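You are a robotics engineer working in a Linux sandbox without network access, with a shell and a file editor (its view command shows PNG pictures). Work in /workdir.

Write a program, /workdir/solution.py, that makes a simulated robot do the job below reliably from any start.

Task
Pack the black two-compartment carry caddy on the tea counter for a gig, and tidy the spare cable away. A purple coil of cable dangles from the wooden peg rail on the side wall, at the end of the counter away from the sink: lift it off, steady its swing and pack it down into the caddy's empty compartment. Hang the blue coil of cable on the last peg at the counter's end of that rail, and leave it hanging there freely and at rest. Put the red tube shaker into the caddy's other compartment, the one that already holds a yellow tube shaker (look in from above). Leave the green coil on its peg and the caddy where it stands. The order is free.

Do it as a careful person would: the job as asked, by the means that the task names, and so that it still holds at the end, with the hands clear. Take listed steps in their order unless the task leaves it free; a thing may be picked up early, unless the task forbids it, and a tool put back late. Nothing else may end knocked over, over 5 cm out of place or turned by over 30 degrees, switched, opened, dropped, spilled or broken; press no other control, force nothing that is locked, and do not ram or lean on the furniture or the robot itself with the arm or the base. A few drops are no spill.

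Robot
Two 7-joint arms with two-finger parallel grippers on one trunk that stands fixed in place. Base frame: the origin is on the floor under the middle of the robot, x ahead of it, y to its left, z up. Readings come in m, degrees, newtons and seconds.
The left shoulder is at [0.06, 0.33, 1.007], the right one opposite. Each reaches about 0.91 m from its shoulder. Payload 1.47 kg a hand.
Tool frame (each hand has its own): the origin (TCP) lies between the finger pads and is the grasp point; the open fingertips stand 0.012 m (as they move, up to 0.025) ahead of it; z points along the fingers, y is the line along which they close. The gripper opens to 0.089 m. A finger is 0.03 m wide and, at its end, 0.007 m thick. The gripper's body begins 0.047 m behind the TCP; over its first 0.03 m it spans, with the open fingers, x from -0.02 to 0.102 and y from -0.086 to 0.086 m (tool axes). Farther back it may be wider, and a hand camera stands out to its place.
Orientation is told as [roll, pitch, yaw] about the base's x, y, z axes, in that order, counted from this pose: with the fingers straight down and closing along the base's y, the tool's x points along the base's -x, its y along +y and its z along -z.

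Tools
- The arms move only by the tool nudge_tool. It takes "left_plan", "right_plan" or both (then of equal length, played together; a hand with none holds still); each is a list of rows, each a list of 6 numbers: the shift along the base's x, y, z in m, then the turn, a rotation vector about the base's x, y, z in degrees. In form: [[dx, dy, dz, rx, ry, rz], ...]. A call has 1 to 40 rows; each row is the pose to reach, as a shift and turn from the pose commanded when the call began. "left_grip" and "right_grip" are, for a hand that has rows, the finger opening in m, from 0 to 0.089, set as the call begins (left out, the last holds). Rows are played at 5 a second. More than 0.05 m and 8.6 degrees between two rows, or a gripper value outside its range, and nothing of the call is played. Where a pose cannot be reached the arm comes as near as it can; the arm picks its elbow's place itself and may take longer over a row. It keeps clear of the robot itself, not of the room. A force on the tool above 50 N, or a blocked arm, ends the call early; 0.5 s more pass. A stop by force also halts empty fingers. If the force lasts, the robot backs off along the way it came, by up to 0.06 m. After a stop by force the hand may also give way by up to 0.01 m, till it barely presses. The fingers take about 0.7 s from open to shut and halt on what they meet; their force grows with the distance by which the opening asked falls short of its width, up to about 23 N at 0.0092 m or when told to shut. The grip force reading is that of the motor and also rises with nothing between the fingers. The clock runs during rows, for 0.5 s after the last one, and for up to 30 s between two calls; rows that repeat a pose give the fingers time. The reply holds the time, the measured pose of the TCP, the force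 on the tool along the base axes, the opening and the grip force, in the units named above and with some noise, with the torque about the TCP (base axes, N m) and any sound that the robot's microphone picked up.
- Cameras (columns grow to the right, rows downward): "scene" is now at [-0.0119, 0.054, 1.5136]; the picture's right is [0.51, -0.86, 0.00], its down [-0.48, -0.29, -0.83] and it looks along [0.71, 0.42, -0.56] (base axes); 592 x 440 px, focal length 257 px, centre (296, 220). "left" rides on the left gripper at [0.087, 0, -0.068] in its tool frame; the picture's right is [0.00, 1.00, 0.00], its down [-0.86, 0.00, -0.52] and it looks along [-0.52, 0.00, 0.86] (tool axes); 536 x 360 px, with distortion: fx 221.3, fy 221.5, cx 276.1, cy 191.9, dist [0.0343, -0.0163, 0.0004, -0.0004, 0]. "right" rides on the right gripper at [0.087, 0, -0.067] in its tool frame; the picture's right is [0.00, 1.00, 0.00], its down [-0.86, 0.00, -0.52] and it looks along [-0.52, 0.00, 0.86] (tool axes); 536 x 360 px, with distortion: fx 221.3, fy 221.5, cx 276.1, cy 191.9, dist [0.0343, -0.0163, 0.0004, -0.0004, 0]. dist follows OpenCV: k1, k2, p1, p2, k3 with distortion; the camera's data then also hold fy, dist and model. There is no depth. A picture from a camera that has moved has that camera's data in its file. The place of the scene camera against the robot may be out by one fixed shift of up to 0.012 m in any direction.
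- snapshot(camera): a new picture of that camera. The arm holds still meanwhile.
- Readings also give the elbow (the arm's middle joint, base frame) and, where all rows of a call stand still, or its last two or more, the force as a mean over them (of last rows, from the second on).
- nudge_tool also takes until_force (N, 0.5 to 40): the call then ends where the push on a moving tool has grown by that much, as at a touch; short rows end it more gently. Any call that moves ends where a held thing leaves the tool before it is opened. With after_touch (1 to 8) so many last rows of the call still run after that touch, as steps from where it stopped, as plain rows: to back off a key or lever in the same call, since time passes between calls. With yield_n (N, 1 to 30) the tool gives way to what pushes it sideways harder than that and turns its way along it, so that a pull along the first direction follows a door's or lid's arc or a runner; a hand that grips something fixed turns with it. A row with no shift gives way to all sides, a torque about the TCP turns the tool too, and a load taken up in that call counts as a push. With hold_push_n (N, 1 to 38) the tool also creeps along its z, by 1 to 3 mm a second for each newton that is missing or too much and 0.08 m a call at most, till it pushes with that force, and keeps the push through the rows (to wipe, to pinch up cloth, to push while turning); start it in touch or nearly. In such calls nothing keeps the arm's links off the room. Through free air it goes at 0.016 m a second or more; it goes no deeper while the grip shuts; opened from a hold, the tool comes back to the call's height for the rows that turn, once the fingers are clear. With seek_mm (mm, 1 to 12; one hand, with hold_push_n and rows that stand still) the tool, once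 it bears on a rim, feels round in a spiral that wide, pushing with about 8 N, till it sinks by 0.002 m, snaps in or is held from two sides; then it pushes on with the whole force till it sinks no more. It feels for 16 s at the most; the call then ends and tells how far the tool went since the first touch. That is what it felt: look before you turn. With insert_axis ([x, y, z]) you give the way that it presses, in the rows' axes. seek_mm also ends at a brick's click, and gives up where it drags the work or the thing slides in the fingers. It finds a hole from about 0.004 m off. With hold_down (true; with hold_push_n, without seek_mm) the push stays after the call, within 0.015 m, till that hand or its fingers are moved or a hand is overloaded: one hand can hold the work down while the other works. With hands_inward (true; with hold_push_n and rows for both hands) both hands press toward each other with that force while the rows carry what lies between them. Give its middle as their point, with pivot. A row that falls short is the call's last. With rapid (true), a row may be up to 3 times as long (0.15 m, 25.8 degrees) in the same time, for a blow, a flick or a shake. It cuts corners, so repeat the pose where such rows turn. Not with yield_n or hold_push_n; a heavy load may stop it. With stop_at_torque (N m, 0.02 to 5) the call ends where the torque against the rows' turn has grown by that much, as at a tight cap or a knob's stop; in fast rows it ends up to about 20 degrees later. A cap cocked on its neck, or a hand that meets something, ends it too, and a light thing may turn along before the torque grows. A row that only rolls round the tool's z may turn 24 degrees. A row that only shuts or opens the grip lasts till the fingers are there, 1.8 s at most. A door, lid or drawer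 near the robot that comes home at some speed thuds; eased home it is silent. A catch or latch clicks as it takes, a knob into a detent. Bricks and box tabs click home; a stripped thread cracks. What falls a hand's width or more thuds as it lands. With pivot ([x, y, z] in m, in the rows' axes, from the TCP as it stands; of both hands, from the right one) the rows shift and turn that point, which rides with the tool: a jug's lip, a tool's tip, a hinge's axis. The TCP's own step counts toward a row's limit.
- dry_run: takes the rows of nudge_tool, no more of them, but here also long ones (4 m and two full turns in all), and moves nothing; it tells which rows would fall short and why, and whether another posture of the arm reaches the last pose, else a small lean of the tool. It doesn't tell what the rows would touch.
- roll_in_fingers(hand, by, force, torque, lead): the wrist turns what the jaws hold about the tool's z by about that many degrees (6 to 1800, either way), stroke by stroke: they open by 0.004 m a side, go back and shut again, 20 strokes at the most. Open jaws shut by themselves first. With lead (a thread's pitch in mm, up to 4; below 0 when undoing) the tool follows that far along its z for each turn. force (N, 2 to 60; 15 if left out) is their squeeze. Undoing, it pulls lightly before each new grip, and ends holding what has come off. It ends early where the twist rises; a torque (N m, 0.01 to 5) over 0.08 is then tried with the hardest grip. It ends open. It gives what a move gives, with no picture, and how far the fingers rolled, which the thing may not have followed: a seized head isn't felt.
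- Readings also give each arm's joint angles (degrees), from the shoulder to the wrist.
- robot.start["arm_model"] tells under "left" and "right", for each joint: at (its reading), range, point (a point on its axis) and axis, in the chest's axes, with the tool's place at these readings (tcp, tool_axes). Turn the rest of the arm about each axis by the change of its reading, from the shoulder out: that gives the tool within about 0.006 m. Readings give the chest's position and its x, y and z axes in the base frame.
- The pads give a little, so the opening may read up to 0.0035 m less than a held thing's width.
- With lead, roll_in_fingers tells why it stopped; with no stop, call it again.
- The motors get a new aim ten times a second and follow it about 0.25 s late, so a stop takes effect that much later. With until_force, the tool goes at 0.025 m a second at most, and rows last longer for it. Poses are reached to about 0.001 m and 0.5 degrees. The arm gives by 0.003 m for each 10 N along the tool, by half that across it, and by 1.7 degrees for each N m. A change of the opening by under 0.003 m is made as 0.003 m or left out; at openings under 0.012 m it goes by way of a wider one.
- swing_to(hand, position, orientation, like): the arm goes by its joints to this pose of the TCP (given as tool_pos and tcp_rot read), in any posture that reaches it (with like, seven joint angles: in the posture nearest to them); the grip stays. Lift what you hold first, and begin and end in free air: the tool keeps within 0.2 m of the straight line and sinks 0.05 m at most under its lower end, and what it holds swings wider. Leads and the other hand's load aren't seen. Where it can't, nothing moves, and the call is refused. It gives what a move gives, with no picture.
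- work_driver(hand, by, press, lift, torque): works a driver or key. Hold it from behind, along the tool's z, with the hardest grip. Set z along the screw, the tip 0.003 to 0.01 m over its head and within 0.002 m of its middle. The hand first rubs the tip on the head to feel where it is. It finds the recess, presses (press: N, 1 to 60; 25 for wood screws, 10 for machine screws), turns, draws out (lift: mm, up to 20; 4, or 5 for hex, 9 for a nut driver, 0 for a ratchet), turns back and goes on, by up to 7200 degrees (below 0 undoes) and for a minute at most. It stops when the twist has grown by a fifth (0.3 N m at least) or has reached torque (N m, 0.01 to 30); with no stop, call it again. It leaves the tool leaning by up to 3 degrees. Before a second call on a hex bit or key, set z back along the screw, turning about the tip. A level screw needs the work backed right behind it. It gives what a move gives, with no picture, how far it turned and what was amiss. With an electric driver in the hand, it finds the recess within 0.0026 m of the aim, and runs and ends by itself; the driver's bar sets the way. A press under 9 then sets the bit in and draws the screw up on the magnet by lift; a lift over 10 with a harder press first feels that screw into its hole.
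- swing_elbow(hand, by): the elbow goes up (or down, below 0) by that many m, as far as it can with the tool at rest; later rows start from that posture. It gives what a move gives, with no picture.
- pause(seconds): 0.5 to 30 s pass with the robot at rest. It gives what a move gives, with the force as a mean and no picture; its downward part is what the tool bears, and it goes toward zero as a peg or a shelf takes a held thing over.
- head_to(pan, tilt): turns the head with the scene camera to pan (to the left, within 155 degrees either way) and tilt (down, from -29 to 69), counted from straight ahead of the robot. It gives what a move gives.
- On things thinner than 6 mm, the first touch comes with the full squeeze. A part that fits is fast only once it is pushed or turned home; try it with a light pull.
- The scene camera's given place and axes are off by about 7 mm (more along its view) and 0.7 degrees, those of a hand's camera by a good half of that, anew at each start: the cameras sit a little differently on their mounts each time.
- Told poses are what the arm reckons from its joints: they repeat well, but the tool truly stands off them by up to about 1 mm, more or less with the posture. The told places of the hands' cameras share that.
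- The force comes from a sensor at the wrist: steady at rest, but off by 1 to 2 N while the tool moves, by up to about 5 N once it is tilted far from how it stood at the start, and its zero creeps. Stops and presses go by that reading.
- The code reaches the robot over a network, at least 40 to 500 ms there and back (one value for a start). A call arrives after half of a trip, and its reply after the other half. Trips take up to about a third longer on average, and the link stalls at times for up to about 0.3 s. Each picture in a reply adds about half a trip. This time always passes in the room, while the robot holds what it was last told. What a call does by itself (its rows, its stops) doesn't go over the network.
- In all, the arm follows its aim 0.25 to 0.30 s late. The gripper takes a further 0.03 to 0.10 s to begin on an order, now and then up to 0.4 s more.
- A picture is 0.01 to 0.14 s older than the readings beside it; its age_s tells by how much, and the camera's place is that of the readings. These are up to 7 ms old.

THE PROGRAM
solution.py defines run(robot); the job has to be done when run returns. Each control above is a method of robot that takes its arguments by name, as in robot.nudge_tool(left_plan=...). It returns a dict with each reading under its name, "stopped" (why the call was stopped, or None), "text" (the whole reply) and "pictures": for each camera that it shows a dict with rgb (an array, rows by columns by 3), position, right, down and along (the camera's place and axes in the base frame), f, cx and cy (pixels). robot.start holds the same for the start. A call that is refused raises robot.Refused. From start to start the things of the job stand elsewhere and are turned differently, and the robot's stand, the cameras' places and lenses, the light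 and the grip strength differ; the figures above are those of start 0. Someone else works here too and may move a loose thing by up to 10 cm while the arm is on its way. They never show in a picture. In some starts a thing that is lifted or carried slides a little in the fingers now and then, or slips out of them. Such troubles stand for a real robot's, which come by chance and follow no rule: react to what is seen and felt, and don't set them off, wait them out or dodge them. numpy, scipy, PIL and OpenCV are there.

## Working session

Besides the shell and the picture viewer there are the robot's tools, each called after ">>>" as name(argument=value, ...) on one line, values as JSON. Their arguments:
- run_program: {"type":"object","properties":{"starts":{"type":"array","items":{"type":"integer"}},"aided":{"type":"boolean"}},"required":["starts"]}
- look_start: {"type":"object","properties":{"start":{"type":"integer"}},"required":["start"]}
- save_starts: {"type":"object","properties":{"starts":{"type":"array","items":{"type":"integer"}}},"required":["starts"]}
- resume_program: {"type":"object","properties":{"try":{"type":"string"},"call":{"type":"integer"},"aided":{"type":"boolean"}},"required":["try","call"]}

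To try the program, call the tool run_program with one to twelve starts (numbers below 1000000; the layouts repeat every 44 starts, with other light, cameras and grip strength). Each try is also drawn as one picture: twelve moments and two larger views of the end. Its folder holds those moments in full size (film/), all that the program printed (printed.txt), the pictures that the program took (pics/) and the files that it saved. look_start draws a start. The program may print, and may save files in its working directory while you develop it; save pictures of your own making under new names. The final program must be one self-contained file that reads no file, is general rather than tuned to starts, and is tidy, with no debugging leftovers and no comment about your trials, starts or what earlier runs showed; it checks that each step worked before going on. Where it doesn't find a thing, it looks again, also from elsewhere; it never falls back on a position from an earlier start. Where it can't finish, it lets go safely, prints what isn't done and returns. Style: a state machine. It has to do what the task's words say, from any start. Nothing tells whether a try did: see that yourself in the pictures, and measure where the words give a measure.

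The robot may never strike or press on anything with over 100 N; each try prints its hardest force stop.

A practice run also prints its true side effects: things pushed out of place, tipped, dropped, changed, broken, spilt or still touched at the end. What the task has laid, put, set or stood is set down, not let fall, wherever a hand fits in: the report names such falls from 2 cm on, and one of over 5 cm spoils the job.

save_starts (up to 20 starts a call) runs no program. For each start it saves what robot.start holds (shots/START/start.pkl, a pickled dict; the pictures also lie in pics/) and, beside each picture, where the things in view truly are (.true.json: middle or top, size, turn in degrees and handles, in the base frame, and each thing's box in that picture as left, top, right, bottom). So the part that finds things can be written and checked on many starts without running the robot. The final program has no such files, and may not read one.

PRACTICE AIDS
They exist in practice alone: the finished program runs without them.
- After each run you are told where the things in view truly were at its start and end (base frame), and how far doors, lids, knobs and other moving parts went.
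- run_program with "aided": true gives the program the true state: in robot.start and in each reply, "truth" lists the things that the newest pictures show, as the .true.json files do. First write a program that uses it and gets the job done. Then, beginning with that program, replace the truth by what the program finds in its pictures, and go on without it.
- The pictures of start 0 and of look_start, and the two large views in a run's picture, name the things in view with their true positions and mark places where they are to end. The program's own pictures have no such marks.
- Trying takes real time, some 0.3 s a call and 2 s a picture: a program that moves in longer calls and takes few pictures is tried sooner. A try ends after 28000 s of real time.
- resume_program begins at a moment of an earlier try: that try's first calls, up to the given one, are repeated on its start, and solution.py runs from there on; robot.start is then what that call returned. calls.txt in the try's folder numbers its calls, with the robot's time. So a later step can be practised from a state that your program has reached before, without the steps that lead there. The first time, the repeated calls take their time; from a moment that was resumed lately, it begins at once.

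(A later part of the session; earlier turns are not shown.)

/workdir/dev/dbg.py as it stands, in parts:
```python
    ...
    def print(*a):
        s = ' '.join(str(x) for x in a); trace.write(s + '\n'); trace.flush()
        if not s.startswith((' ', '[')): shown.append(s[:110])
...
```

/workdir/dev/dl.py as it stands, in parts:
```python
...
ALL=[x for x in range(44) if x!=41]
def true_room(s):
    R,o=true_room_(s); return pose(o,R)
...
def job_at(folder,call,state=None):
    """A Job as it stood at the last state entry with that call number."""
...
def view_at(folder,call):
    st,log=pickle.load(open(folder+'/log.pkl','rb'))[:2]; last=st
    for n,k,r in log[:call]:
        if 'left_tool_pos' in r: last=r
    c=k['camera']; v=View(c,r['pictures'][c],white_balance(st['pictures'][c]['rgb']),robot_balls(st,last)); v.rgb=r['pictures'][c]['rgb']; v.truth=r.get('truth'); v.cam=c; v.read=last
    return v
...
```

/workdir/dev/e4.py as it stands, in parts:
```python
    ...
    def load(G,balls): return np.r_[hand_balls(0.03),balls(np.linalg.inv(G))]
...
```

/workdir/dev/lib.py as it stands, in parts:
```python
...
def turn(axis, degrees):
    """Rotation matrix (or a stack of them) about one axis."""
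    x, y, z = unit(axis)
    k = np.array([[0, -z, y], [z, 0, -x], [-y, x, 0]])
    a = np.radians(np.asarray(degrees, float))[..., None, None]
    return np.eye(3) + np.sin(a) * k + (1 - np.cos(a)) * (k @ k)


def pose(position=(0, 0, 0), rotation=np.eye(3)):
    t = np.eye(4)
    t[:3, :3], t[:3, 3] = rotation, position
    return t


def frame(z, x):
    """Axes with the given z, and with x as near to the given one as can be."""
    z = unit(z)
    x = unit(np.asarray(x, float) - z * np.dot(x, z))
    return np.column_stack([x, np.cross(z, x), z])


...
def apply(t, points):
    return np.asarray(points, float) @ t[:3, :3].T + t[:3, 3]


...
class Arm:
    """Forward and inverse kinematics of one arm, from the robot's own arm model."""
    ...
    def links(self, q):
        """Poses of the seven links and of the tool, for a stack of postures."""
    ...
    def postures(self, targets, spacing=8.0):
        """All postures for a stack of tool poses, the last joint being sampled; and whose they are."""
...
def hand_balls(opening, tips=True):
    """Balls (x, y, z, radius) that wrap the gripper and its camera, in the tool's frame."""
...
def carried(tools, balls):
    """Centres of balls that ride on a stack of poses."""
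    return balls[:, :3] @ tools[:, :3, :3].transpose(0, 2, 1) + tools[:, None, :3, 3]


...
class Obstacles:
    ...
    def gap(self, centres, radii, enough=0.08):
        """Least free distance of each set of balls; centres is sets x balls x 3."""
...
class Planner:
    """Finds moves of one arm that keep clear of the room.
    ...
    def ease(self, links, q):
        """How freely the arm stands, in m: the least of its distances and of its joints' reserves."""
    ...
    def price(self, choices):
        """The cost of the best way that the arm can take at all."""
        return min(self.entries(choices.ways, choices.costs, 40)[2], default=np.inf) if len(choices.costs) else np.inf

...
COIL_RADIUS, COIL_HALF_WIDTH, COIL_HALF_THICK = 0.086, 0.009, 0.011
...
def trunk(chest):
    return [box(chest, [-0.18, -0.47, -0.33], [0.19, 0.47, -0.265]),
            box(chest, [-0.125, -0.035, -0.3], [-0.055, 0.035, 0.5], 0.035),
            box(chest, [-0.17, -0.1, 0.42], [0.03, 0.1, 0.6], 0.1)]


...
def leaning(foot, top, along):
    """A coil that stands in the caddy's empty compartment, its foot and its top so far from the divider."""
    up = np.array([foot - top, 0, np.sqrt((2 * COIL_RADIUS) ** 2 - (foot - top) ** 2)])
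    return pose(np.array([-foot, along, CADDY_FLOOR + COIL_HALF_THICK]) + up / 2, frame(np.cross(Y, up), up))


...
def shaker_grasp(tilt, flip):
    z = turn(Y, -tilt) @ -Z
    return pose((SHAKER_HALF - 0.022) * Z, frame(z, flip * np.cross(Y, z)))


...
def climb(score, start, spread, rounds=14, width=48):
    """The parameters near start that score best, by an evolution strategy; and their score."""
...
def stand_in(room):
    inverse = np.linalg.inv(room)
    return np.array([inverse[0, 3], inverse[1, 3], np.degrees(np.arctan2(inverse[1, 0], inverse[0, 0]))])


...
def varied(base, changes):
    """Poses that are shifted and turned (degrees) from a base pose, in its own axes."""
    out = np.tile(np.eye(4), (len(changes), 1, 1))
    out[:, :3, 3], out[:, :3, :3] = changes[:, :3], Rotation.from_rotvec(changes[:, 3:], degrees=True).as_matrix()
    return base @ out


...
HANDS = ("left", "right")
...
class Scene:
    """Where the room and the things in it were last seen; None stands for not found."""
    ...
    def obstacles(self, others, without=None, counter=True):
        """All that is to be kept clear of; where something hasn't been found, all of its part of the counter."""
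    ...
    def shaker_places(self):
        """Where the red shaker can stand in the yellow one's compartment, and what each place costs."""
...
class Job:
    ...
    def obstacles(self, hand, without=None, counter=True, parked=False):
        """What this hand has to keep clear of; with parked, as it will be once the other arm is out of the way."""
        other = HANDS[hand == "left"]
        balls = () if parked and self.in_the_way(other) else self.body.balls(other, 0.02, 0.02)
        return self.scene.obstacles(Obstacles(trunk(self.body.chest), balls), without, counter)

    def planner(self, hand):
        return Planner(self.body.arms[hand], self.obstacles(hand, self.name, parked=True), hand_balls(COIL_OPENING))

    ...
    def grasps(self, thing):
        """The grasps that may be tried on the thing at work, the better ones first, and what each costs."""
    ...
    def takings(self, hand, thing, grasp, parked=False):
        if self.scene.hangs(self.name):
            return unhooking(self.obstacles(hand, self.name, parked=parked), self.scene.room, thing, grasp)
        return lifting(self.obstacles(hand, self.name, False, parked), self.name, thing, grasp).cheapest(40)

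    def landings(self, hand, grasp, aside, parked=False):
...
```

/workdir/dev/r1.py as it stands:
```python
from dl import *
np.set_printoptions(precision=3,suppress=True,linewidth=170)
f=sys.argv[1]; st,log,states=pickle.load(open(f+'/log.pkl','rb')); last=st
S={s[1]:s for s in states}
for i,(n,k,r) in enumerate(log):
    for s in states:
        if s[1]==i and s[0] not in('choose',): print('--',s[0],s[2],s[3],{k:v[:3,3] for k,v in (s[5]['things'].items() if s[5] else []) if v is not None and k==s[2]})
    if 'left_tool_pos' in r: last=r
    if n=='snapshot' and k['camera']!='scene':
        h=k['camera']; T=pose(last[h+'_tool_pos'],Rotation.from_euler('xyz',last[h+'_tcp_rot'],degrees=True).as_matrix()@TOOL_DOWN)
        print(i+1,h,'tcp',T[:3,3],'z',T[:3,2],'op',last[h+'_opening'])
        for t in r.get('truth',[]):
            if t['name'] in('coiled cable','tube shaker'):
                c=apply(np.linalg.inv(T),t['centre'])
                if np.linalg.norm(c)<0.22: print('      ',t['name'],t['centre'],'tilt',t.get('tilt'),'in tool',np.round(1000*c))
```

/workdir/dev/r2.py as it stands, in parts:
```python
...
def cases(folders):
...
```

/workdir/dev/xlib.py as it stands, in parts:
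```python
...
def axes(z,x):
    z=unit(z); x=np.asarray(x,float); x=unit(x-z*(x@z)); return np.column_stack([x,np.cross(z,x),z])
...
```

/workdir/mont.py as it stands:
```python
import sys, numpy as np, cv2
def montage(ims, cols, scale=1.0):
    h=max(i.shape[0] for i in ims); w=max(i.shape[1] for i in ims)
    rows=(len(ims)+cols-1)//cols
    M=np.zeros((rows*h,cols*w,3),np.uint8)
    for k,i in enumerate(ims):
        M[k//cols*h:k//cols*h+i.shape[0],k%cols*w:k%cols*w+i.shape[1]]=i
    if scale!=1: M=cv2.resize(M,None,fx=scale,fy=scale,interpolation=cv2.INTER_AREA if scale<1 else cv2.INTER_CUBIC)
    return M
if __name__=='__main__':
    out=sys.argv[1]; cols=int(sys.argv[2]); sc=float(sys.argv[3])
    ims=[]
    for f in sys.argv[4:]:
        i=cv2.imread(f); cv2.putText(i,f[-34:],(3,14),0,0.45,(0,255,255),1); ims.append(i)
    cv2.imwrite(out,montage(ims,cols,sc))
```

View /tmp/m.png

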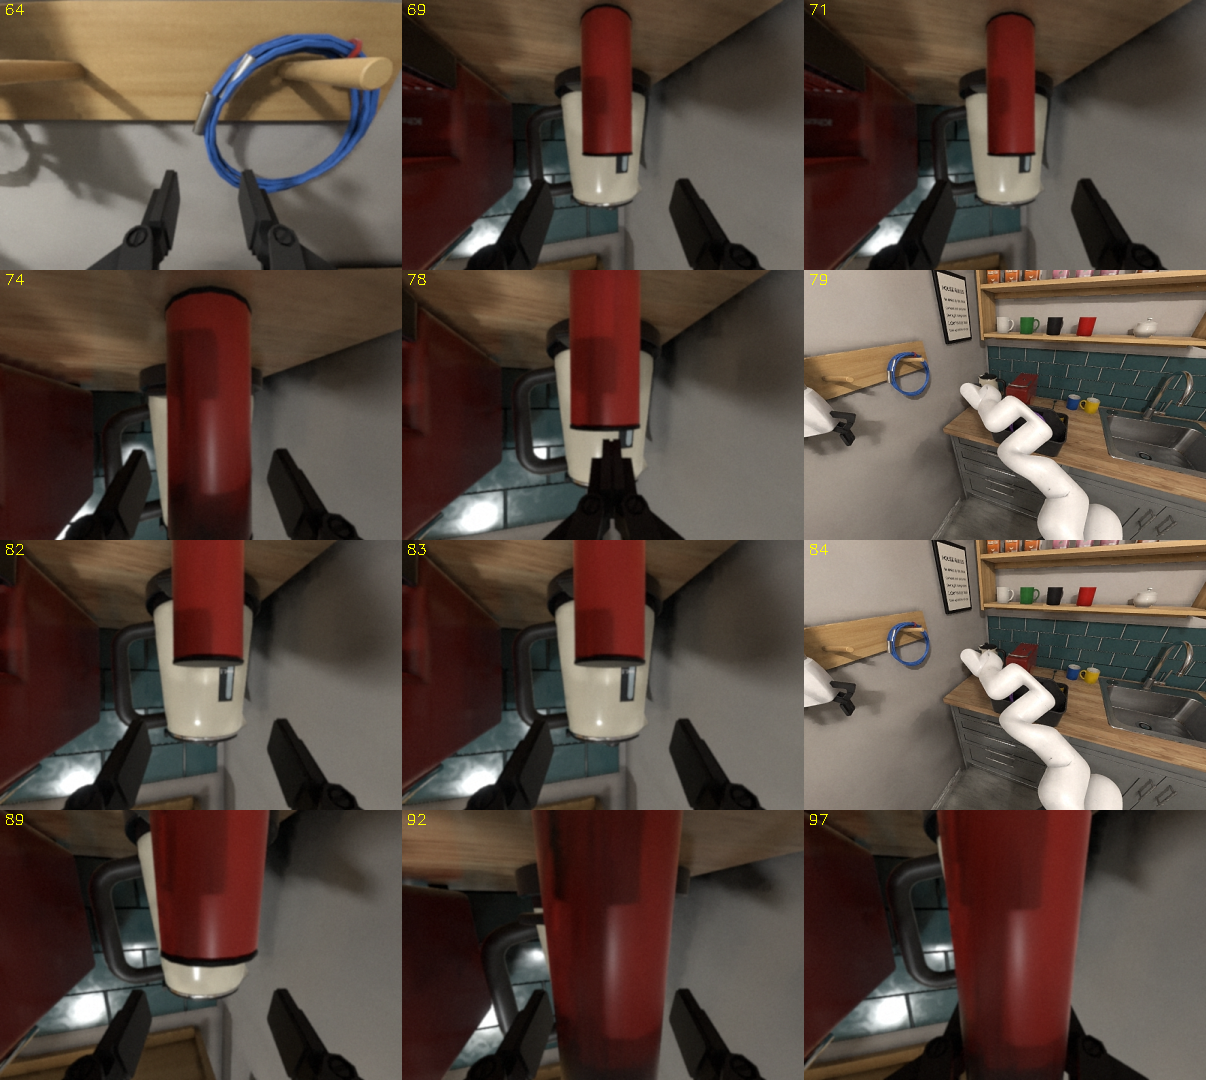

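```bash
cd /workdir/dev && python3 - <<'E'
from dl import *
st,log,states=pickle.load(open('../runs/012_start1/log.pkl','rb'))
for i in (73,75,76,77,93,94,95,96,98,99,100):
    n,k,r=log[i-1]; print(i,n,len(k.get('right_plan',[])),r['t'],r['right_tool_pos'],r['right_opening'],r['right_grasp_force'],r['right_ft_force'],r['right_torque'],(r['stopped'] or '')[:40],[l for l in r['text'].split('\n') if 'sound' in l or 'heard' in l])
a=view_at('../runs/012_start3',71).rgb; b=view_at('../runs/012_start3',74).rgb; c=view_at('../runs/012_start2',26).rgb; d=view_at('../runs/012_start2',29).rgb
cv2.imwrite('/tmp/m.png',np.vstack([np.hstack([a,b]),np.hstack([c,d])])[...,::-1])
E
python3 r1.py ../runs/012_start2 | head -24
```

```text
73 nudge_tool 5 212.0 [0.9004, -0.2873, 1.0081] 0.0815 0.0 [-0.2, -0.4, 0.1] [-0.01, -0.03, 0.06]  []
75 nudge_tool 4 214.1 [0.9003, -0.2874, 1.0082] 0.0476 27.9 [0.0, 0.0, 0.2] [0.01, 0.0, 0.02]  []
76 nudge_tool 4 216.2 [0.9006, -0.287, 1.0278] 0.0468 27.7 [0.3, -0.1, -0.2] [-0.03, 0.01, -0.02]  []
77 nudge_tool 7 218.4 [0.885, -0.2777, 1.0654] 0.0 8.2 [0.2, -0.3, -0.2] [-0.04, -0.01, 0.0] stopped in row 5 (right hand): the held  []
93 nudge_tool 4 261.0 [0.9313, -0.3089, 1.0077] 0.0479 26.6 [0.5, 0.3, 0.9] [-0.02, 0.0, -0.03]  []
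94 nudge_tool 4 262.6 [0.9321, -0.3081, 1.0269] 0.0479 27.3 [0.1, -0.3, -1.0] [-0.03, -0.03, 0.02]  []
95 nudge_tool 7 265.6 [0.907, -0.2945, 1.0787] 0.0479 27.1 [0.3, -0.1, -0.9] [-0.05, -0.03, 0.0]  []
96 pause 0 267.2 [0.907, -0.2945, 1.0784] 0.0479 26.2 [0.4, 0.0, -0.8] [-0.05, -0.01, -0.02]  []
98 nudge_tool 22 275.6 [0.6649, -0.3881, 1.4932] 0.0484 26.5 [0.7, -0.2, -1.2] [-0.07, -0.06, -0.02]  []
99 nudge_tool 32 282.9 [0.5898, -0.5909, 1.1639] 0.0484 25.7 [0.6, -0.3, -0.8] [-0.02, 0.04, -0.02]  []
100 nudge_tool 38 291.5 [0.3922, -0.7039, 1.0818] 0.0 22.9 [0.9, 0.0, 0.1] [-0.02, -0.04, 0.01] stopped in row 38 (right hand): the held []
-- orient None None {}
-- survey None None {}
6 left tcp [0.503 0.243 1.22 ] z [ 0.694  0.247 -0.677] op 0.0888
11 left tcp [0.458 0.029 1.273] z [ 0.558 -0.205 -0.804] op 0.0888
-- plan purple left {'purple': array([0.375, 0.505, 1.301])}
-- approach purple left {'purple': array([0.375, 0.505, 1.301])}
17 left tcp [0.279 0.418 1.298] z [ 0.248  0.861 -0.443] op 0.0521
       coiled cable [0.37, 0.496, 1.297] tilt 89 in tool [  1. -79.  91.]
19 left tcp [0.275 0.415 1.292] z [ 0.241  0.863 -0.443] op 0.0521
       coiled cable [0.37, 0.496, 1.297] tilt 89 in tool [ -3. -86.  90.]
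-- take purple left {'purple': array([0.371, 0.502, 1.295])}
21 left tcp [0.297 0.493 1.252] z [ 0.241  0.863 -0.443] op 0.0521
       coiled cable [0.37, 0.496, 1.297] tilt 89 in tool [ -3. -86.   1.]
-- steady purple left {}
26 left tcp [0.297 0.355 1.307] z [ 0.239  0.863 -0.445] op 0.0229
       coiled cable [0.371, 0.363, 1.34] tilt 84 in tool [  4. -81.  10.]
-- carry purple left {}
29 left tcp [0.531 0.025 1.214] z [ 0.806  0.421 -0.415] op 0.0229
       coiled cable [0.535, -0.025, 1.148] tilt 79 in tool [  6. -82.   9.]
-- recover purple left {}
-- steady purple left {}
31 left tcp [0.531 0.025 1.213] z [ 0.805  0.423 -0.416] op 0.0229
       coiled cable [0.535, -0.025, 1.148] tilt 79 in tool [  5. -82.   9.]
-- carry purple left {}
```

View /tmp/m.png

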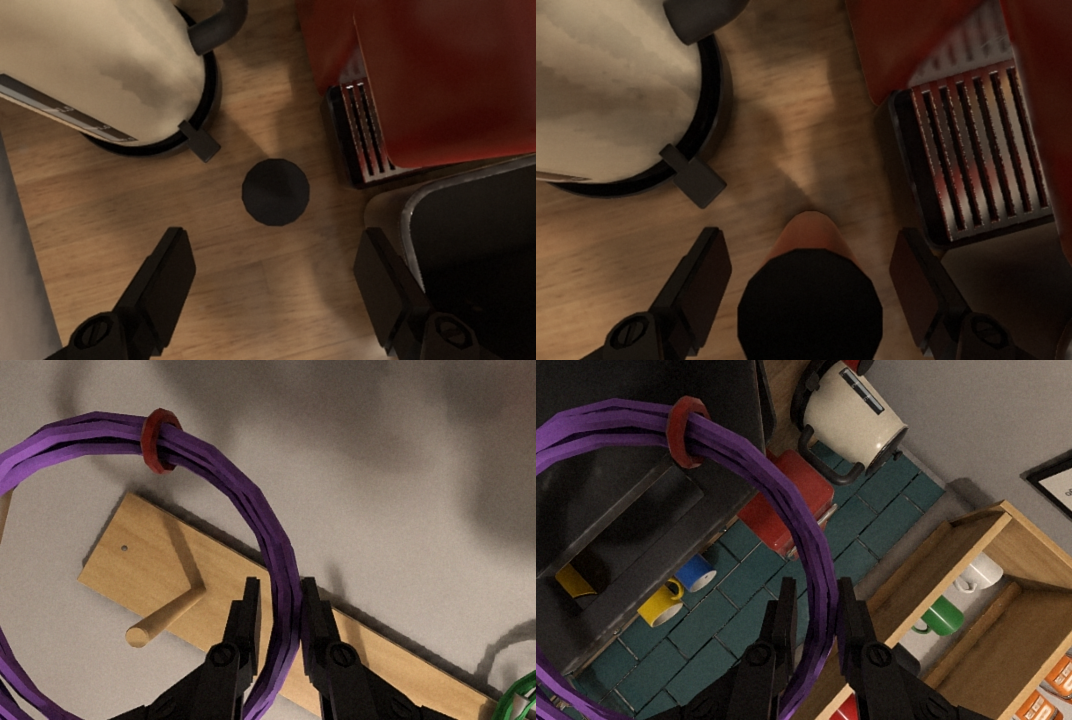

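```bash
cd /workdir/dev && cat > r3.py <<'E'
from dl import *
J,log=job_at('../runs/012_start0',80,'plan'); sc=J.scene
print('caddy',sc.caddy[:3,3],'yellow',sc.yellow[:3,3],'machine',sc.machine[:3,3],'red',sc.things['red'][:3,3])
pl,co=sc.shaker_places(); print(len(pl),co.round(1))
for hand in HANDS:
  P=J.planner(hand)
  for (g,c),lab in zip(J.grasps(sc.things['red']),[(t,f) for t in (15, 30, 0, 45, 60, 75, 88) for f in (1,-1)]):
    L=J.landings(hand,g,False,True); T=J.takings(hand,sc.things['red'],g,True)
    print(hand,lab,len(L.costs),L.costs.min(initial=9).round(2),round(P.price(L),2),'take',len(T.costs),round(P.price(T),2))
E
python3 r3.py
```

```text
caddy [0.587 0.092 0.91 ] yellow [ 0.673 -0.045  0.974] machine [0.879 0.211 0.91 ] red [0.534 0.426 0.97 ]
15 [0.9 0.3 0.2 0.2 0.4 0.9 0.2 0.  0.  0.2 1.1 0.3 0.2 0.2 0.4]
left (15, 1) 29 0.17 inf take 40 0.0
left (15, -1) 0 9.0 inf take 40 0.0
left (30, 1) 13 0.83 inf take 40 0.0
left (30, -1) 5 1.35 inf take 40 0.0
left (0, 1) 13 0.57 inf take 40 0.0
left (0, -1) 13 0.57 inf take 40 0.0
left (45, 1) 3 1.65 inf take 36 0.0
left (45, -1) 3 1.65 inf take 40 0.0
left (60, 1) 0 9.0 inf take 31 0.0
left (60, -1) 0 9.0 inf take 38 0.0
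left (75, 1) 0 9.0 inf take 23 0.02
left (75, -1) 0 9.0 inf take 23 0.04
left (88, 1) 0 9.0 inf take 0 inf
left (88, -1) 0 9.0 inf take 23 0.07
right (15, 1) 29 0.17 inf take 40 inf
right (15, -1) 0 9.0 inf take 40 inf
right (30, 1) 13 0.83 inf take 40 inf
right (30, -1) 5 1.35 inf take 40 inf
right (0, 1) 13 0.57 inf take 40 inf
right (0, -1) 13 0.57 inf take 40 inf
right (45, 1) 3 1.65 inf take 36 inf
right (45, -1) 3 1.65 inf take 40 inf
right (60, 1) 0 9.0 inf take 31 inf
right (60, -1) 0 9.0 inf take 38 inf
right (75, 1) 0 9.0 inf take 23 inf
right (75, -1) 0 9.0 inf take 23 1.0
right (88, 1) 0 9.0 inf take 0 inf
right (88, -1) 0 9.0 inf take 23 0.33
```

```bash
cd /workdir/dev && cat > r4.py <<'E'
from r2 import *
def line_score(v,name,poses,R,blur):
    ring=turn(Z,np.arange(0,360,4))@(R*X)
    p=(poses[:,:3,:3]@ring.T+poses[:,:3,3:]-v.position[:,None]); x,y,z=np.float32(v.axes@p).transpose(1,0,2)
    ok=z>0.02; z=np.maximum(z,0.02); u=np.float32(v.lens[0,0]*x/z+v.lens[0,2]); w=np.float32(v.lens[1,1]*y/z+v.lens[1,2])
    seen=cv2.remap(v.free,u,w,cv2.INTER_LINEAR)*ok
    d=cv2.remap(v.dist,u,w,cv2.INTER_LINEAR,borderMode=cv2.BORDER_REPLICATE)*z/v.lens[0,0]
    return (np.minimum(d,blur)*seen).sum(1)/(seen.sum(1)+3)
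def prep(v,name):
    m=np.uint8(v.maps[name]>0.2); m=cv2.morphologyEx(m,cv2.MORPH_CLOSE,cv2.getStructuringElement(cv2.MORPH_ELLIPSE,(9,9)))
    hid=np.uint8(v.free<0.5)
    v.dist=cv2.distanceTransform(m|hid,cv2.DIST_L2,5)-np.minimum(cv2.distanceTransform(1-m,cv2.DIST_L2,5),400)*(1-hid)
    v.dist=np.float32(v.dist)
C=list(cases(sorted(glob.glob('../runs/01[12]_*')))); seen=set(); K=[]
for c in C:
    key=(c[0],tuple(np.round(c[3][:3,3],2)))
    if key not in seen: seen.add(key); K.append(c); prep(c[5],c[2])
for R,blur in ((0.086,0.01),(0.083,0.01),(0.083,0.006),(0.080,0.006)):
  errs=[]
  for f,i,name,T,g0,v,sc,t in K:
    E=T@np.linalg.inv(g0); inT=lambda p:np.round(1000*apply(np.linalg.inv(T),p))
    about=E@pose(COIL_RADIUS*X); rest=pose(-R*X); sp=np.array((0.002,0.002,0.006,8,5,0))
    ch,val=climb(lambda p:line_score(v,name,varied(about,p)@rest,R,blur)-0.00005*np.sum((p/(sp+1e-9))**2,axis=1),np.zeros(6),sp,20)
    P=varied(about,ch[None])[0]@rest
    tl=lambda P:round(np.degrees(np.arccos(abs(P[2,2]))))
    errs.append(np.r_[inT(P[:3,3])-inT(t['centre']),tl(P)-t['tilt'],inT(E[:3,3])-inT(t['centre']),tl(E)-t['tilt']])
    if R==0.083 and blur==0.006: print(f[-10:],i,name,'exp',inT(E[:3,3]),tl(E),'est',inT(P[:3,3]),tl(P),'true',inT(t['centre']),t['tilt'],round(val*1000,1),ch*[1000,1000,1000,1,1,1]//1)
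  errs=np.array(errs); print(R,blur,'mean',errs.mean(0).round(1),'sd',errs.std(0).round(1))
E
python3 r4.py
```

```text
0.086 0.01 mean [ 1.4 -2.8 -2.3 -0.1 -2.2 -2.6 -2.5  2.1] sd [3.5 4.7 5.6 2.6 5.1 4.6 8.2 4.5]
0.083 0.01 mean [ 2.4 -1.3 -3.5 -0.6 -2.2 -2.6 -2.5  2.1] sd [3.2 3.9 4.8 2.5 5.1 4.6 8.2 4.5]
011_start0 24 purple exp [  4. -86.   7.] 89 est [  3. -86.   5.] 87 true [ -0. -81.  12.] 86 4.4 [-4.  0. -9. -1.  4.  0.]
011_start0 27 purple exp [  4. -86.   7.] 71 est [  2. -87.   5.] 69 true [  0. -82.  16.] 67 4.4 [ -5.   0. -10.  -6.   4.   0.]
011_start0 50 blue exp [  0. -86.  15.] 0 est [  2. -81.  12.] 2 true [  6. -81.  16.] 1 4.3 [ 1. -3. -5.  1.  1.  0.]
011_start0 53 blue exp [  0. -86.  15.] 89 est [  5. -82.  22.] 89 true [  6. -80.  24.] 89 4.4 [ 0. -5. -3.  0.  6.  0.]
011_start0 55 blue exp [  0. -86.  15.] 87 est [  5. -82.  21.] 89 true [  6. -80.  25.] 88 4.3 [ 0. -6. -5. -1.  7.  0.]
011_start1 23 purple exp [  4. -86.   7.] 90 est [  5. -83.   9.] 87 true [ -0. -79.  17.] 86 4.7 [ 0.  0.  0. -4.  0.  0.]
011_start1 26 purple exp [  4. -86.   7.] 75 est [  8. -83.  15.] 74 true [ -0. -80.  22.] 78 5.4 [ 0.  0.  5. -5.  2.  0.]
011_start1 28 purple exp [  4. -86.   7.] 73 est [  8. -83.  15.] 72 true [ -0. -81.  23.] 75 5.4 [ 0.  0.  5. -4.  2.  0.]
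011_start1 30 purple exp [  4. -86.   7.] 71 est [  9. -83.  19.] 70 true [ -0. -80.  26.] 74 5.2 [-1.  1.  5. -7.  4.  0.]
012_start0 23 purple exp [-4. 86.  7.] 90 est [-2. 81.  7.] 88 true [-3. 81. 11.] 88 5.5 [ 1.  1. -1. -3. -1.  0.]
012_start0 26 purple exp [-4. 86.  7.] 82 est [-4. 81.  7.] 83 true [-4. 80. 10.] 83 5.5 [ 2. -1. -1.  0.  0.  0.]
012_start0 46 blue exp [  0. -86.  15.] 0 est [ -0. -81.  10.] 2 true [ -6. -81.  15.] 0 5.5 [ 1.  0. -3.  0. -2.  0.]
012_start0 49 blue exp [ -0. -86.  15.] 90 est [ -1. -86.  16.] 89 true [ -5. -81.  14.] 90 5.3 [-3.  0.  5.  1. -4.  0.]
012_start1 25 purple exp [ -4. -86.   7.] 90 est [ -0. -78.   2.] 83 true [  1. -80.   8.] 87 4.4 [ 4. -1.  2. -2. -7.  0.]
012_start1 28 purple exp [ -4. -86.   7.] 76 est [  6. -78.  -5.] 68 true [  7. -82.  -2.] 69 4.3 [ 4. -4. -6.  4. -7.  0.]
012_start1 30 purple exp [ -4. -86.   7.] 83 est [  5. -78.  -4.] 75 true [  7. -81.  -2.] 77 4.3 [ 4. -3. -6.  5. -7.  0.]
012_start1 55 blue exp [-0. 86. 15.] 0 est [-0. 83.  9.] 4 true [ 1. 83. 14.] 0 4.6 [ 0. -1. -6. -4. -1.  0.]
012_start1 58 blue exp [ 0. 86. 15.] 90 est [ 0. 83. 13.] 88 true [ 2. 84. 16.] 90 4.6 [-1.  0. -7. -2.  3.  0.]
012_start2 26 purple exp [ -4. -86.   7.] 89 est [  2. -78.  13.] 84 true [  4. -81.  10.] 84 3.6 [ 5. -9.  1.  6.  0.  0.]
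012_start2 29 purple exp [ -4. -86.   7.] 85 est [  5. -78.   7.] 77 true [  6. -82.   9.] 79 3.1 [ 4. -9.  4.  6. -7.  0.]
012_start3 26 purple exp [-4. 86.  7.] 90 est [ 5. 80.  3.] 86 true [-3. 81.  8.] 88 4.9 [ 3.  5. -4. -4. -3.  0.]
012_start3 31 purple exp [-4. 86.  7.] 76 est [ 5. 80. -7.] 65 true [ 1. 80. -8.] 62 5.1 [  2.   1.  -8. -11.  -7.   0.]
012_start3 33 purple exp [-4. 86.  7.] 88 est [ 4. 81. -5.] 78 true [ 1. 80. -8.] 74 5.2 [  2.   1.  -7. -10.  -6.   0.]
012_start3 54 blue exp [  0. -86.  15.] 0 est [  7. -84.  19.] 4 true [  5. -80.  14.] 0 4.3 [-2. -7.  4. -5. -1.  0.]
012_start3 57 blue exp [  0. -86.  15.] 90 est [  7. -85.  21.] 87 true [  4. -81.  18.] 90 4.3 [-3. -8.  3. -4.  1.  0.]
012_start3 59 blue exp [ -0. -86.  15.] 88 est [  7. -85.  22.] 89 true [  4. -80.  18.] 93 4.4 [-3. -8.  4. -4.  1.  0.]
0.083 0.006 mean [ 2.  -1.1 -2.9 -0.3 -2.2 -2.6 -2.5  2.1] sd [3.6 2.8 4.2 2.5 5.1 4.6 8.2 4.5]
0.08 0.006 mean [ 3.3  0.3 -4.5 -0.9 -2.2 -2.6 -2.5  2.1] sd [3.3 3.7 3.3 2.8 5.1 4.6 8.2 4.5]
```

```bash
cd /workdir/dev && cat > r3.py <<'E'
from dl import *
J,log=job_at('../runs/012_start0',80,'plan'); sc=J.scene
P=J.planner('left'); arm=P.arm
for lab in [(15,1),(0,1),(30,1),(30,-1),(45,1)]:
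    g=shaker_grasp(*lab); L=J.landings('left',g,False,True)
    print(lab)
    for w,c in zip(L.ways,L.costs):
        n=[]
        for i in (0,2):
            q,_=arm.postures(w[i]); 
            e=P.ease(arm.links(q),q).max() if len(q) else -1
            n.append((len(q),round(q[:,3].max()) if len(q) else 0,round(e,3)))
        if w[2][1,3]>0.15: print('  ',w[2][:3,3],'z',w[2][:3,2].round(2),'x',w[2][:3,0].round(2),round(c,2),n)
E
python3 r3.py
```

```text
(15, 1)
(0, 1)
(30, 1)
(30, -1)
(45, 1)
```

```bash
cd /workdir/dev && sed -i 's/if w\[2\]\[1,3\]>0.15: print/if 1: print/' r3.py && python3 r3.py | cut -c1-140 | awk 'NR<=12 || /^\(/ || NR>30' | head -52
```

```text
(15, 1)
   [0.649 0.092 1.012] z [-0.26  0.   -0.97] x [ 0.97 -0.01 -0.26] 0.17 [(0, 0, -1), (0, 0, -1)]
   [0.649 0.092 1.012] z [-0.25  0.07 -0.97] x [ 0.93 -0.26 -0.26] 0.18 [(0, 0, -1), (0, 0, -1)]
   [0.639 0.092 1.012] z [-0.25  0.07 -0.97] x [ 0.93 -0.26 -0.26] 0.55 [(0, 0, -1), (0, 0, -1)]
   [0.639 0.092 1.012] z [-0.26  0.   -0.97] x [ 0.97 -0.01 -0.26] 0.58 [(0, 0, -1), (0, 0, -1)]
   [0.659 0.092 1.012] z [-0.26  0.   -0.97] x [ 0.97 -0.01 -0.26] 0.61 [(0, 0, -1), (0, 0, -1)]
   [0.639 0.132 1.012] z [-0.22  0.13 -0.97] x [ 0.83 -0.49 -0.26] 0.62 [(0, 0, -1), (0, 0, -1)]
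   [0.649 0.092 1.012] z [-0.22  0.13 -0.97] x [ 0.83 -0.49 -0.26] 0.64 [(0, 0, -1), (0, 0, -1)]
   [0.639 0.092 1.012] z [-0.22  0.13 -0.97] x [ 0.83 -0.49 -0.26] 0.77 [(0, 0, -1), (0, 0, -1)]
   [0.639 0.132 1.012] z [-0.25  0.07 -0.97] x [ 0.93 -0.26 -0.26] 0.8 [(0, 0, -1), (0, 0, -1)]
   [0.649 0.052 1.012] z [-0.22  0.13 -0.97] x [ 0.83 -0.49 -0.26] 0.86 [(0, 0, -1), (0, 0, -1)]
   [0.649 0.052 1.012] z [-0.25  0.07 -0.97] x [ 0.93 -0.26 -0.26] 0.86 [(0, 0, -1), (0, 0, -1)]
(0, 1)
   [0.659 0.132 1.012] z [ 0.  0. -1.] x [ 0.86 -0.51  0.  ] 0.57 [(0, 0, -1), (24, 63, np.float64(0.05))]
   [0.659 0.092 1.012] z [ 0.  0. -1.] x [ 0.86 -0.51  0.  ] 0.75 [(0, 0, -1), (19, 56, np.float64(0.061))]
   [0.659 0.132 1.012] z [ 0.  0. -1.] x [ 0.96 -0.27  0.  ] 1.2 [(0, 0, -1), (19, 63, np.float64(0.05))]
   [0.659 0.092 1.012] z [ 0.  0. -1.] x [ 0.96 -0.27  0.  ] 1.2 [(0, 0, -1), (17, 56, np.float64(0.061))]
   [0.659 0.092 1.012] z [ 0.  0. -1.] x [ 0.7  -0.71  0.  ] 1.37 [(0, 0, -1), (19, 56, np.float64(0.061))]
   [0.659 0.092 1.012] z [ 0.  0. -1.] x [ 1.   -0.01  0.  ] 1.39 [(0, 0, -1), (17, 56, np.float64(0.061))]
   [0.659 0.052 1.012] z [ 0.  0. -1.] x [ 0.86 -0.51  0.  ] 1.48 [(0, 0, -1), (15, 46, np.float64(0.04))]
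   [0.659 0.052 1.012] z [ 0.  0. -1.] x [0.87 0.49 0.  ] 1.48 [(0, 0, -1), (14, 46, np.float64(0.04))]
   [0.659 0.052 1.012] z [ 0.  0. -1.] x [ 0.96 -0.27  0.  ] 1.93 [(0, 0, -1), (16, 46, np.float64(0.04))]
   [0.659 0.052 1.012] z [ 0.  0. -1.] x [0.97 0.25 0.  ] 1.93 [(0, 0, -1), (15, 46, np.float64(0.04))]
   [0.659 0.052 1.012] z [ 0.  0. -1.] x [ 0.7  -0.71  0.  ] 1.94 [(0, 0, -1), (16, 46, np.float64(0.04))]
   [0.659 0.052 1.012] z [ 0.  0. -1.] x [0.71 0.7  0.  ] 1.94 [(0, 0, -1), (13, 46, np.float64(0.04))]
   [0.659 0.052 1.012] z [ 0.  0. -1.] x [ 1.   -0.01  0.  ] 2.12 [(0, 0, -1), (15, 46, np.float64(0.04))]
(30, 1)
   [0.639 0.092 1.012] z [-0.48  0.13 -0.87] x [ 0.84 -0.23 -0.5 ] 0.83 [(0, 0, -1), (0, 0, -1)]
   [0.649 0.052 1.012] z [-0.48 -0.13 -0.87] x [ 0.84  0.22 -0.5 ] 0.89 [(0, 0, -1), (0, 0, -1)]
   [0.649 0.092 1.012] z [-0.43  0.25 -0.87] x [ 0.75 -0.44 -0.5 ] 1.12 [(0, 0, -1), (0, 0, -1)]
   [0.649 0.052 1.012] z [-0.48  0.13 -0.87] x [ 0.84 -0.23 -0.5 ] 1.16 [(0, 0, -1), (0, 0, -1)]
   [0.639 0.052 1.012] z [-0.5   0.   -0.87] x [ 0.87 -0.01 -0.5 ] 1.16 [(0, 0, -1), (0, 0, -1)]
   [0.649 0.052 1.012] z [-0.5   0.   -0.87] x [ 0.87 -0.01 -0.5 ] 1.21 [(0, 0, -1), (0, 0, -1)]
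   [0.639 0.052 1.012] z [-0.48  0.13 -0.87] x [ 0.84 -0.23 -0.5 ] 1.39 [(0, 0, -1), (0, 0, -1)]
   [0.639 0.052 1.012] z [-0.48 -0.13 -0.87] x [ 0.84  0.22 -0.5 ] 1.39 [(0, 0, -1), (0, 0, -1)]
   [0.659 0.052 1.012] z [-0.5   0.   -0.87] x [ 0.87 -0.01 -0.5 ] 1.46 [(0, 0, -1), (0, 0, -1)]
   [0.649 0.052 1.012] z [-0.43  0.25 -0.87] x [ 0.75 -0.44 -0.5 ] 1.46 [(0, 0, -1), (0, 0, -1)]
   [0.659 0.052 1.012] z [-0.48 -0.13 -0.87] x [ 0.84  0.22 -0.5 ] 1.48 [(0, 0, -1), (0, 0, -1)]
   [0.659 0.052 1.012] z [-0.48  0.13 -0.87] x [ 0.84 -0.23 -0.5 ] 1.64 [(0, 0, -1), (0, 0, -1)]
   [0.639 0.092 1.012] z [-0.5   0.   -0.87] x [ 0.87 -0.01 -0.5 ] 1.67 [(0, 0, -1), (0, 0, -1)]
(30, -1)
   [0.649 0.092 1.012] z [-0.35  0.36 -0.87] x [-0.61  0.62  0.5 ] 1.35 [(0, 0, -1), (0, 0, -1)]
   [0.659 0.052 1.012] z [-0.48  0.13 -0.87] x [-0.84  0.23  0.5 ] 1.68 [(0, 0, -1), (0, 0, -1)]
   [0.659 0.052 1.012] z [-0.48 -0.13 -0.87] x [-0.84 -0.22  0.5 ] 1.68 [(0, 0, -1), (0, 0, -1)]
   [0.659 0.052 1.012] z [-0.5   0.   -0.87] x [-0.87  0.01  0.5 ] 1.84 [(0, 0, -1), (0, 0, -1)]
   [0.649 0.052 1.012] z [-0.35  0.36 -0.87] x [-0.61  0.62  0.5 ] 2.04 [(0, 0, -1), (0, 0, -1)]
(45, 1)
   [0.659 0.052 1.012] z [-0.71  0.   -0.71] x [ 0.71 -0.   -0.71] 1.65 [(0, 0, -1), (0, 0, -1)]
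   [0.649 0.052 1.012] z [-0.71  0.   -0.71] x [ 0.71 -0.   -0.71] 1.83 [(0, 0, -1), (0, 0, -1)]
   [0.639 0.052 1.012] z [-0.71  0.   -0.71] x [ 0.71 -0.   -0.71] 2.17 [(0, 0, -1), (0, 0, -1)]
```

```bash
cd /workdir/dev && cat > lay.py <<'E'
from dl import *
import glob,os
def layout(s):
    R=true_room(s); D={'room':R}; L=[]
    for f in glob.glob(f'/workdir/shots/{s}/pics/*.true.json'):
        j=json.load(open(f)); L+=j if isinstance(j,list) else j.get('things',j.get('truth',[]))
    for f in glob.glob('/workdir/runs/*_start*/log.pkl'):
        if int(f.split('_start')[1].split('/')[0])%44==s and int(f.split('/')[3][:3])>=10:
            st,log=pickle.load(open(f,'rb'))[:2]
            for n,k,r in log[:14]: L+=r.get('truth',[])
    for t in L:
        c=t.get('centre'); n=t['name']
        if n=='carry caddy': D.setdefault('caddy',pose(np.array(c)*[1,1,0]+0.91*Z,turn(Z,t['yaw']-90)))
        if n=='coffee machine pod lever': D.setdefault('machine',pose(np.array(c)*[1,1,0]+0.91*Z+0.093*R[:3,0],R[:3,:3]))
        if n=='coffee machine': D.setdefault('machine',pose(np.array(c)*[1,1,0]+0.91*Z,R[:3,:3]))
        if n=='kettle switch': D.setdefault('kettle',pose(np.array(c)*[1,1,0]+0.91*Z+R[:3,:3]@[0.098,0.052,0],R[:3,:3]))
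        if n=='tube shaker': D.setdefault('red' if c[2]==0.97 else 'yellow',pose(c))
        if n=='coiled cable' and t['tilt']<10: D.setdefault('blue',pose(c,frame(-Z,X)))
    D['purple']=R@pose([0,0.041,1.297],frame(Y,Z))
    return D
if __name__=='__main__':
  A={}
  for s in ALL:
    D=A[s]=layout(s); I=np.linalg.inv(D['room']); f=lambda k:(np.round(100*(I@D[k])[:2,3]).astype(int) if k in D else '-')
    print(s,np.round(stand_in(D['room']),2),*[f(k) for k in('caddy','yellow','machine','kettle','red','blue')])
  pickle.dump(A,open('layouts.pkl','wb'))
E
python3 lay.py
```

```text
0 [-0.37 -0.5   0.  ] [ 21 -41] [ 30 -55] [ 51 -29] [53 -4] [37 -9] [ 21 -10]
1 [-0.47 -0.51 45.  ] [ 21 -42] [ 30 -55] [ 51 -30] [53 -4] [37 -7] [ 21 -11]
2 [-0.37 -0.46  0.  ] [ 21 -49] [ 30 -62] [ 51 -37] [ 53 -11] [ 36 -13] [ 21 -18]
3 [-0.47 -0.51 45.  ] [ 21 -51] [ 30 -65] [ 51 -40] [ 53 -14] [ 36 -25] [ 19 -21]
4 [-0.42 -0.46 45.  ] [ 24 -45] [ 33 -58] [ 54 -33] - [43  3] [22 -7]
5 [-0.42 -0.46  0.  ] [ 23 -53] [ 15 -39] [ 55 -32] [57 -7] [ 44 -21] [ 20 -19]
6 [-0.37 -0.46  0.  ] [ 21 -52] [ 30 -65] - - [38 -5] [ 21 -21]
7 [-0.42 -0.46 45.  ] [ 21 -53] [ 30 -66] [ 51 -41] [ 53 -15] [ 37 -11] [ 22 -16]
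8 [-0.42 -0.46  0.  ] - - - - [38 -3] [21 -9]
9 [-0.37 -0.81 45.  ] [ 21 -48] [ 30 -62] [ 51 -36] [ 53 -11] [ 39 -10] [ 22 -11]
10 [-0.47 -0.5   0.  ] - - - - [ 38 -15] [ 21 -16]
11 [-0.37 -0.5   0.  ] - - - - [ 36 -21] [ 21 -22]
12 [-0.42 -0.46  0.  ] [ 21 -47] [ 30 -60] [ 51 -35] [53 -9] [ 41 -45] [25 -8]
13 [-0.42 -0.46 45.  ] [ 25 -45] [ 33 -58] [ 54 -33] - [ 41 -14] [24 -7]
14 [-0.42 -0.46  0.  ] - - - - [ 41 -17] [21 -9]
15 [-0.37 -0.46  0.  ] - - - - [ 35 -18] [19 -9]
16 [-0.42 -0.46 45.  ] [ 21 -43] [ 30 -56] [ 51 -31] - [ 37 -12] [ 20 -10]
17 [-0.42 -0.46  0.  ] [ 25 -52] [ 12 -61] [ 51 -29] [53 -4] [ 22 -29] [ 20 -12]
18 [-0.42 -0.46 45.  ] [ 24 -45] [ 33 -58] [ 54 -33] - [41 -9] [24 -7]
19 [-0.47 -0.51 45.  ] [ 21 -53] [ 30 -67] [ 51 -41] - [ 38 -17] [ 21 -19]
20 [-0.37 -0.81 45.  ] - [ 33 -58] - - [42  3] [22 -9]
21 [-0.42 -0.5   0.  ] - - - - [43 -1] [ 23 -11]
22 [-0.47 -0.46 45.  ] [ 26 -45] [ 34 -58] - - [45 -4] [21 -7]
23 [-0.47 -0.51 45.  ] [ 25 -45] [ 34 -58] - - [ 40 -17] [ 20 -10]
24 [-0.47 -0.51 45.  ] [ 25 -45] [ 33 -58] - - [ 43 -14] [ 22 -10]
25 [-0.47 -0.46  0.  ] - - - - [37 -6] [ 21 -16]
26 [-0.42 -0.5   0.  ] - - - - [ 37 -11] [ 21 -17]
27 [-0.42 -0.46  0.  ] - - - - [ 39 -11] [19 -4]
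28 [-0.42 -0.46 45.  ] [ 21 -52] [ 30 -65] [ 51 -40] [ 53 -14] [ 40 -28] [ 19 -20]
29 [-0.47 -0.46 45.  ] [ 21 -52] - [ 51 -40] - [ 38 -24] [ 19 -16]
30 [-0.37 -0.5   0.  ] - - - - [ 36 -20] [ 21 -16]
31 [-0.37 -0.4  90.  ] [ 21 -40] [ 30 -53] [ 51 -28] [53 -2] [39 -6] [22 -4]
32 [-0.37 -0.81 45.  ] [ 21 -50] [ 30 -64] - - [ 37 -11] [ 18 -15]
33 [-0.47 -0.46  0.  ] - - - - [37  0] [20 -8]
34 [-0.42 -0.46  0.  ] - - - - [ 38 -26] [ 21 -22]
35 [-0.37 -0.5   0.  ] - - - - [ 19 -27] [26 -8]
36 [-0.47 -0.51 45.  ] [ 21 -48] [ 30 -61] - - [ 37 -17] [21 -6]
37 [-0.47 -0.51 45.  ] [ 21 -41] [ 30 -54] - - [ 38 -15] [22 -4]
38 [-0.47 -0.46  0.  ] - - - - [ 39 -13] [21 -9]
39 [-0.42 -0.5  45.  ] [ 21 -39] [ 30 -53] [ 51 -27] - [38 -9] [21 -8]
40 [-0.47 -0.46  0.  ] - - - - [ 42 -19] [21 -5]
42 [-0.42 -0.46  0.  ] - - - - [ 42 -14] [24 -5]
43 [-0.42 -0.46 45.  ] [ 25 -45] [ 33 -58] [ 54 -33] - [41 -4] [21 -3]
```

```bash
cd /workdir/dev && cat > s1.py <<'E'
from dl import *
st=pickle.load(open('../shots/0/start.pkl','rb')); chest=pose(st['chest position'],np.array(st['chest axes']).T)
arms={h:Arm(h,st['arm_model'][h],chest) for h in HANDS}
def mk(stand,c):
    room=np.linalg.inv(pose([*stand[:2],0],turn(Z,stand[2]))); sc=Scene(room)
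    sc.caddy=room@pose([*c,0.91]); sc.machine=sc.caddy@pose([0.295,0.12,0]); sc.kettle=sc.machine@pose([0.021,0.255,0]); sc.yellow=sc.caddy@pose([0.085,-0.134,0.064])
    sc.things['purple']=sc.caddy@leaning(0.085,0.02,0)
    return sc
if __name__=='__main__':
  rng=np.random.default_rng(0); N=60000
  sc=mk((-0.47,-0.46,0),(0.21,-0.45)); ob=sc.obstacles(Obstacles([]))
  for drop,maxlean in ((0,0),(0,14),(0.017,0),(0.04,0)):
    x=rng.uniform(0.035,0.083,N); y=rng.uniform(-0.06,0.132,N); tilt=rng.uniform(0,80,N); flip=rng.choice([1,-1],N); spin=rng.uniform(0,360,N); depth=rng.uniform(0.002,0.012,N)
    lean=rng.uniform(-1,1,(N,2))*maxlean; lean*=(np.linalg.norm(lean,axis=1,keepdims=True)<maxlean)
    T=np.array([sc.caddy@pose([x[i],y[i],0.004+drop+0.0004*np.linalg.norm(lean[i])],Rotation.from_rotvec([*lean[i],0],degrees=True).as_matrix()@turn(Z,spin[i]))@pose((0.12-depth[i])*Z,shaker_grasp(tilt[i],flip[i])[:3,:3]) for i in range(N)])
    hb=hand_balls(0.056); gap=np.concatenate([ob.gap(carried(p,hb),hb[:,3]) for p in np.array_split(T,10)]); ok=np.flatnonzero(gap>0.004); L=np.linalg.inv(sc.caddy)@T
    print('drop',drop,'lean',maxlean,len(ok))
    for stand,c,h in (((-0.37,-0.5,0),(0.21,-0.41),'left'),((-0.42,-0.46,0),(0.21,-0.5),'left'),((-0.47,-0.46,0),(0.21,-0.45),'left'),((-0.47,-0.46,0),(0.25,-0.45),'left'),((-0.47,-0.51,45),(0.25,-0.45),'right'),((-0.37,-0.81,45),(0.21,-0.48),'right')):
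        s2=mk(stand,c); P=Planner(arms[h],s2.obstacles(Obstacles(trunk(chest))),hb); sub=ok[:3000]
        q,ow=arms[h].postures(s2.caddy@L[sub],12.); k=q[:,3]>25; q,ow=q[k],ow[k]
        if not len(q): print('  ',stand,c,'none'); continue
        lib.STRETCHED=15; e=np.concatenate([P.ease(arms[h].links(p),p) for p in np.array_split(q,len(q)//3000+1)]); val=np.minimum(np.minimum(gap[sub][ow],e-0.008),0.001*(q[:,3]-25)); b=np.argmax(val); i=sub[ow[b]]
        print('  ',stand,c,'gap %.3f ease %.3f elbow %.0f'%(gap[i],e[b],q[b,3]),'x,y',np.round([x[i],y[i]],3),'tilt',round(tilt[i]),flip[i],'spin',round(spin[i]),'d',round(depth[i],3),lean[i].round())
E
time python3 s1.py
```

```text
drop 0 lean 0 2465
   (-0.37, -0.5, 0) (0.21, -0.41) gap 0.018 ease 0.043 elbow 47 x,y [0.082 0.024] tilt 1 1 spin 167 d 0.003 [-0. -0.]
   (-0.42, -0.46, 0) (0.21, -0.5) gap 0.009 ease 0.060 elbow 37 x,y [0.074 0.127] tilt 7 1 spin 315 d 0.003 [0. 0.]
   (-0.47, -0.46, 0) (0.21, -0.45) gap 0.007 ease 0.056 elbow 45 x,y [0.078 0.127] tilt 16 1 spin 318 d 0.004 [-0.  0.]
   (-0.47, -0.46, 0) (0.25, -0.45) none
   (-0.47, -0.51, 45) (0.25, -0.45) gap 0.031 ease 0.054 elbow 58 x,y [ 0.064 -0.024] tilt 18 1 spin 176 d 0.007 [-0.  0.]
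   (-0.37, -0.81, 45) (0.21, -0.48) gap 0.027 ease 0.041 elbow 55 x,y [ 0.065 -0.02 ] tilt 14 1 spin 151 d 0.004 [0. 0.]
drop 0 lean 14 2169
   (-0.37, -0.5, 0) (0.21, -0.41) gap 0.017 ease 0.064 elbow 43 x,y [0.07 0.01] tilt 5 1 spin 151 d 0.004 [-0.  0.]
   (-0.42, -0.46, 0) (0.21, -0.5) gap 0.011 ease 0.048 elbow 50 x,y [0.052 0.083] tilt 0 -1 spin 170 d 0.01 [-14.  -1.]
   (-0.47, -0.46, 0) (0.21, -0.45) gap 0.009 ease 0.079 elbow 50 x,y [0.074 0.097] tilt 13 1 spin 325 d 0.004 [-14.  -0.]
   (-0.47, -0.46, 0) (0.25, -0.45) none
   (-0.47, -0.51, 45) (0.25, -0.45) gap 0.033 ease 0.055 elbow 59 x,y [0.058 0.009] tilt 12 1 spin 181 d 0.009 [8. 6.]
   (-0.37, -0.81, 45) (0.21, -0.48) gap 0.027 ease 0.067 elbow 51 x,y [ 0.056 -0.028] tilt 14 1 spin 154 d 0.008 [-1.  4.]
drop 0.017 lean 0 4129
   (-0.37, -0.5, 0) (0.21, -0.41) gap 0.019 ease 0.072 elbow 43 x,y [0.077 0.008] tilt 1 1 spin 177 d 0.007 [0. 0.]
   (-0.42, -0.46, 0) (0.21, -0.5) gap 0.013 ease 0.048 elbow 44 x,y [0.079 0.121] tilt 10 1 spin 328 d 0.004 [-0. -0.]
   (-0.47, -0.46, 0) (0.21, -0.45) gap 0.008 ease 0.048 elbow 53 x,y [0.075 0.123] tilt 19 1 spin 333 d 0.004 [0. 0.]
   (-0.47, -0.46, 0) (0.25, -0.45) none
   (-0.47, -0.51, 45) (0.25, -0.45) gap 0.034 ease 0.072 elbow 62 x,y [ 0.073 -0.025] tilt 12 1 spin 174 d 0.006 [-0.  0.]
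   (-0.37, -0.81, 45) (0.21, -0.48) gap 0.029 ease 0.080 elbow 55 x,y [ 0.066 -0.047] tilt 18 1 spin 161 d 0.006 [0. 0.]
drop 0.04 lean 0 7031
   (-0.37, -0.5, 0) (0.21, -0.41) gap 0.026 ease 0.071 elbow 54 x,y [0.075 0.019] tilt 4 -1 spin 339 d 0.009 [-0. -0.]
   (-0.42, -0.46, 0) (0.21, -0.5) gap 0.016 ease 0.026 elbow 62 x,y [0.064 0.107] tilt 18 1 spin 5 d 0.004 [ 0. -0.]
   (-0.47, -0.46, 0) (0.21, -0.45) gap 0.016 ease 0.058 elbow 45 x,y [0.064 0.107] tilt 18 1 spin 5 d 0.004 [ 0. -0.]
   (-0.47, -0.46, 0) (0.25, -0.45) gap 0.012 ease 0.069 elbow 42 x,y [0.076 0.115] tilt 27 -1 spin 340 d 0.004 [-0. -0.]
   (-0.47, -0.51, 45) (0.25, -0.45) gap 0.038 ease 0.080 elbow 64 x,y [ 0.067 -0.009] tilt 8 1 spin 173 d 0.008 [ 0. -0.]
   (-0.37, -0.81, 45) (0.21, -0.48) gap 0.033 ease 0.052 elbow 58 x,y [ 0.078 -0.037] tilt 67 -1 spin 143 d 0.002 [0. 0.]
real	2m12.462s
user	2m15.466s
sys	0m1.834s
```

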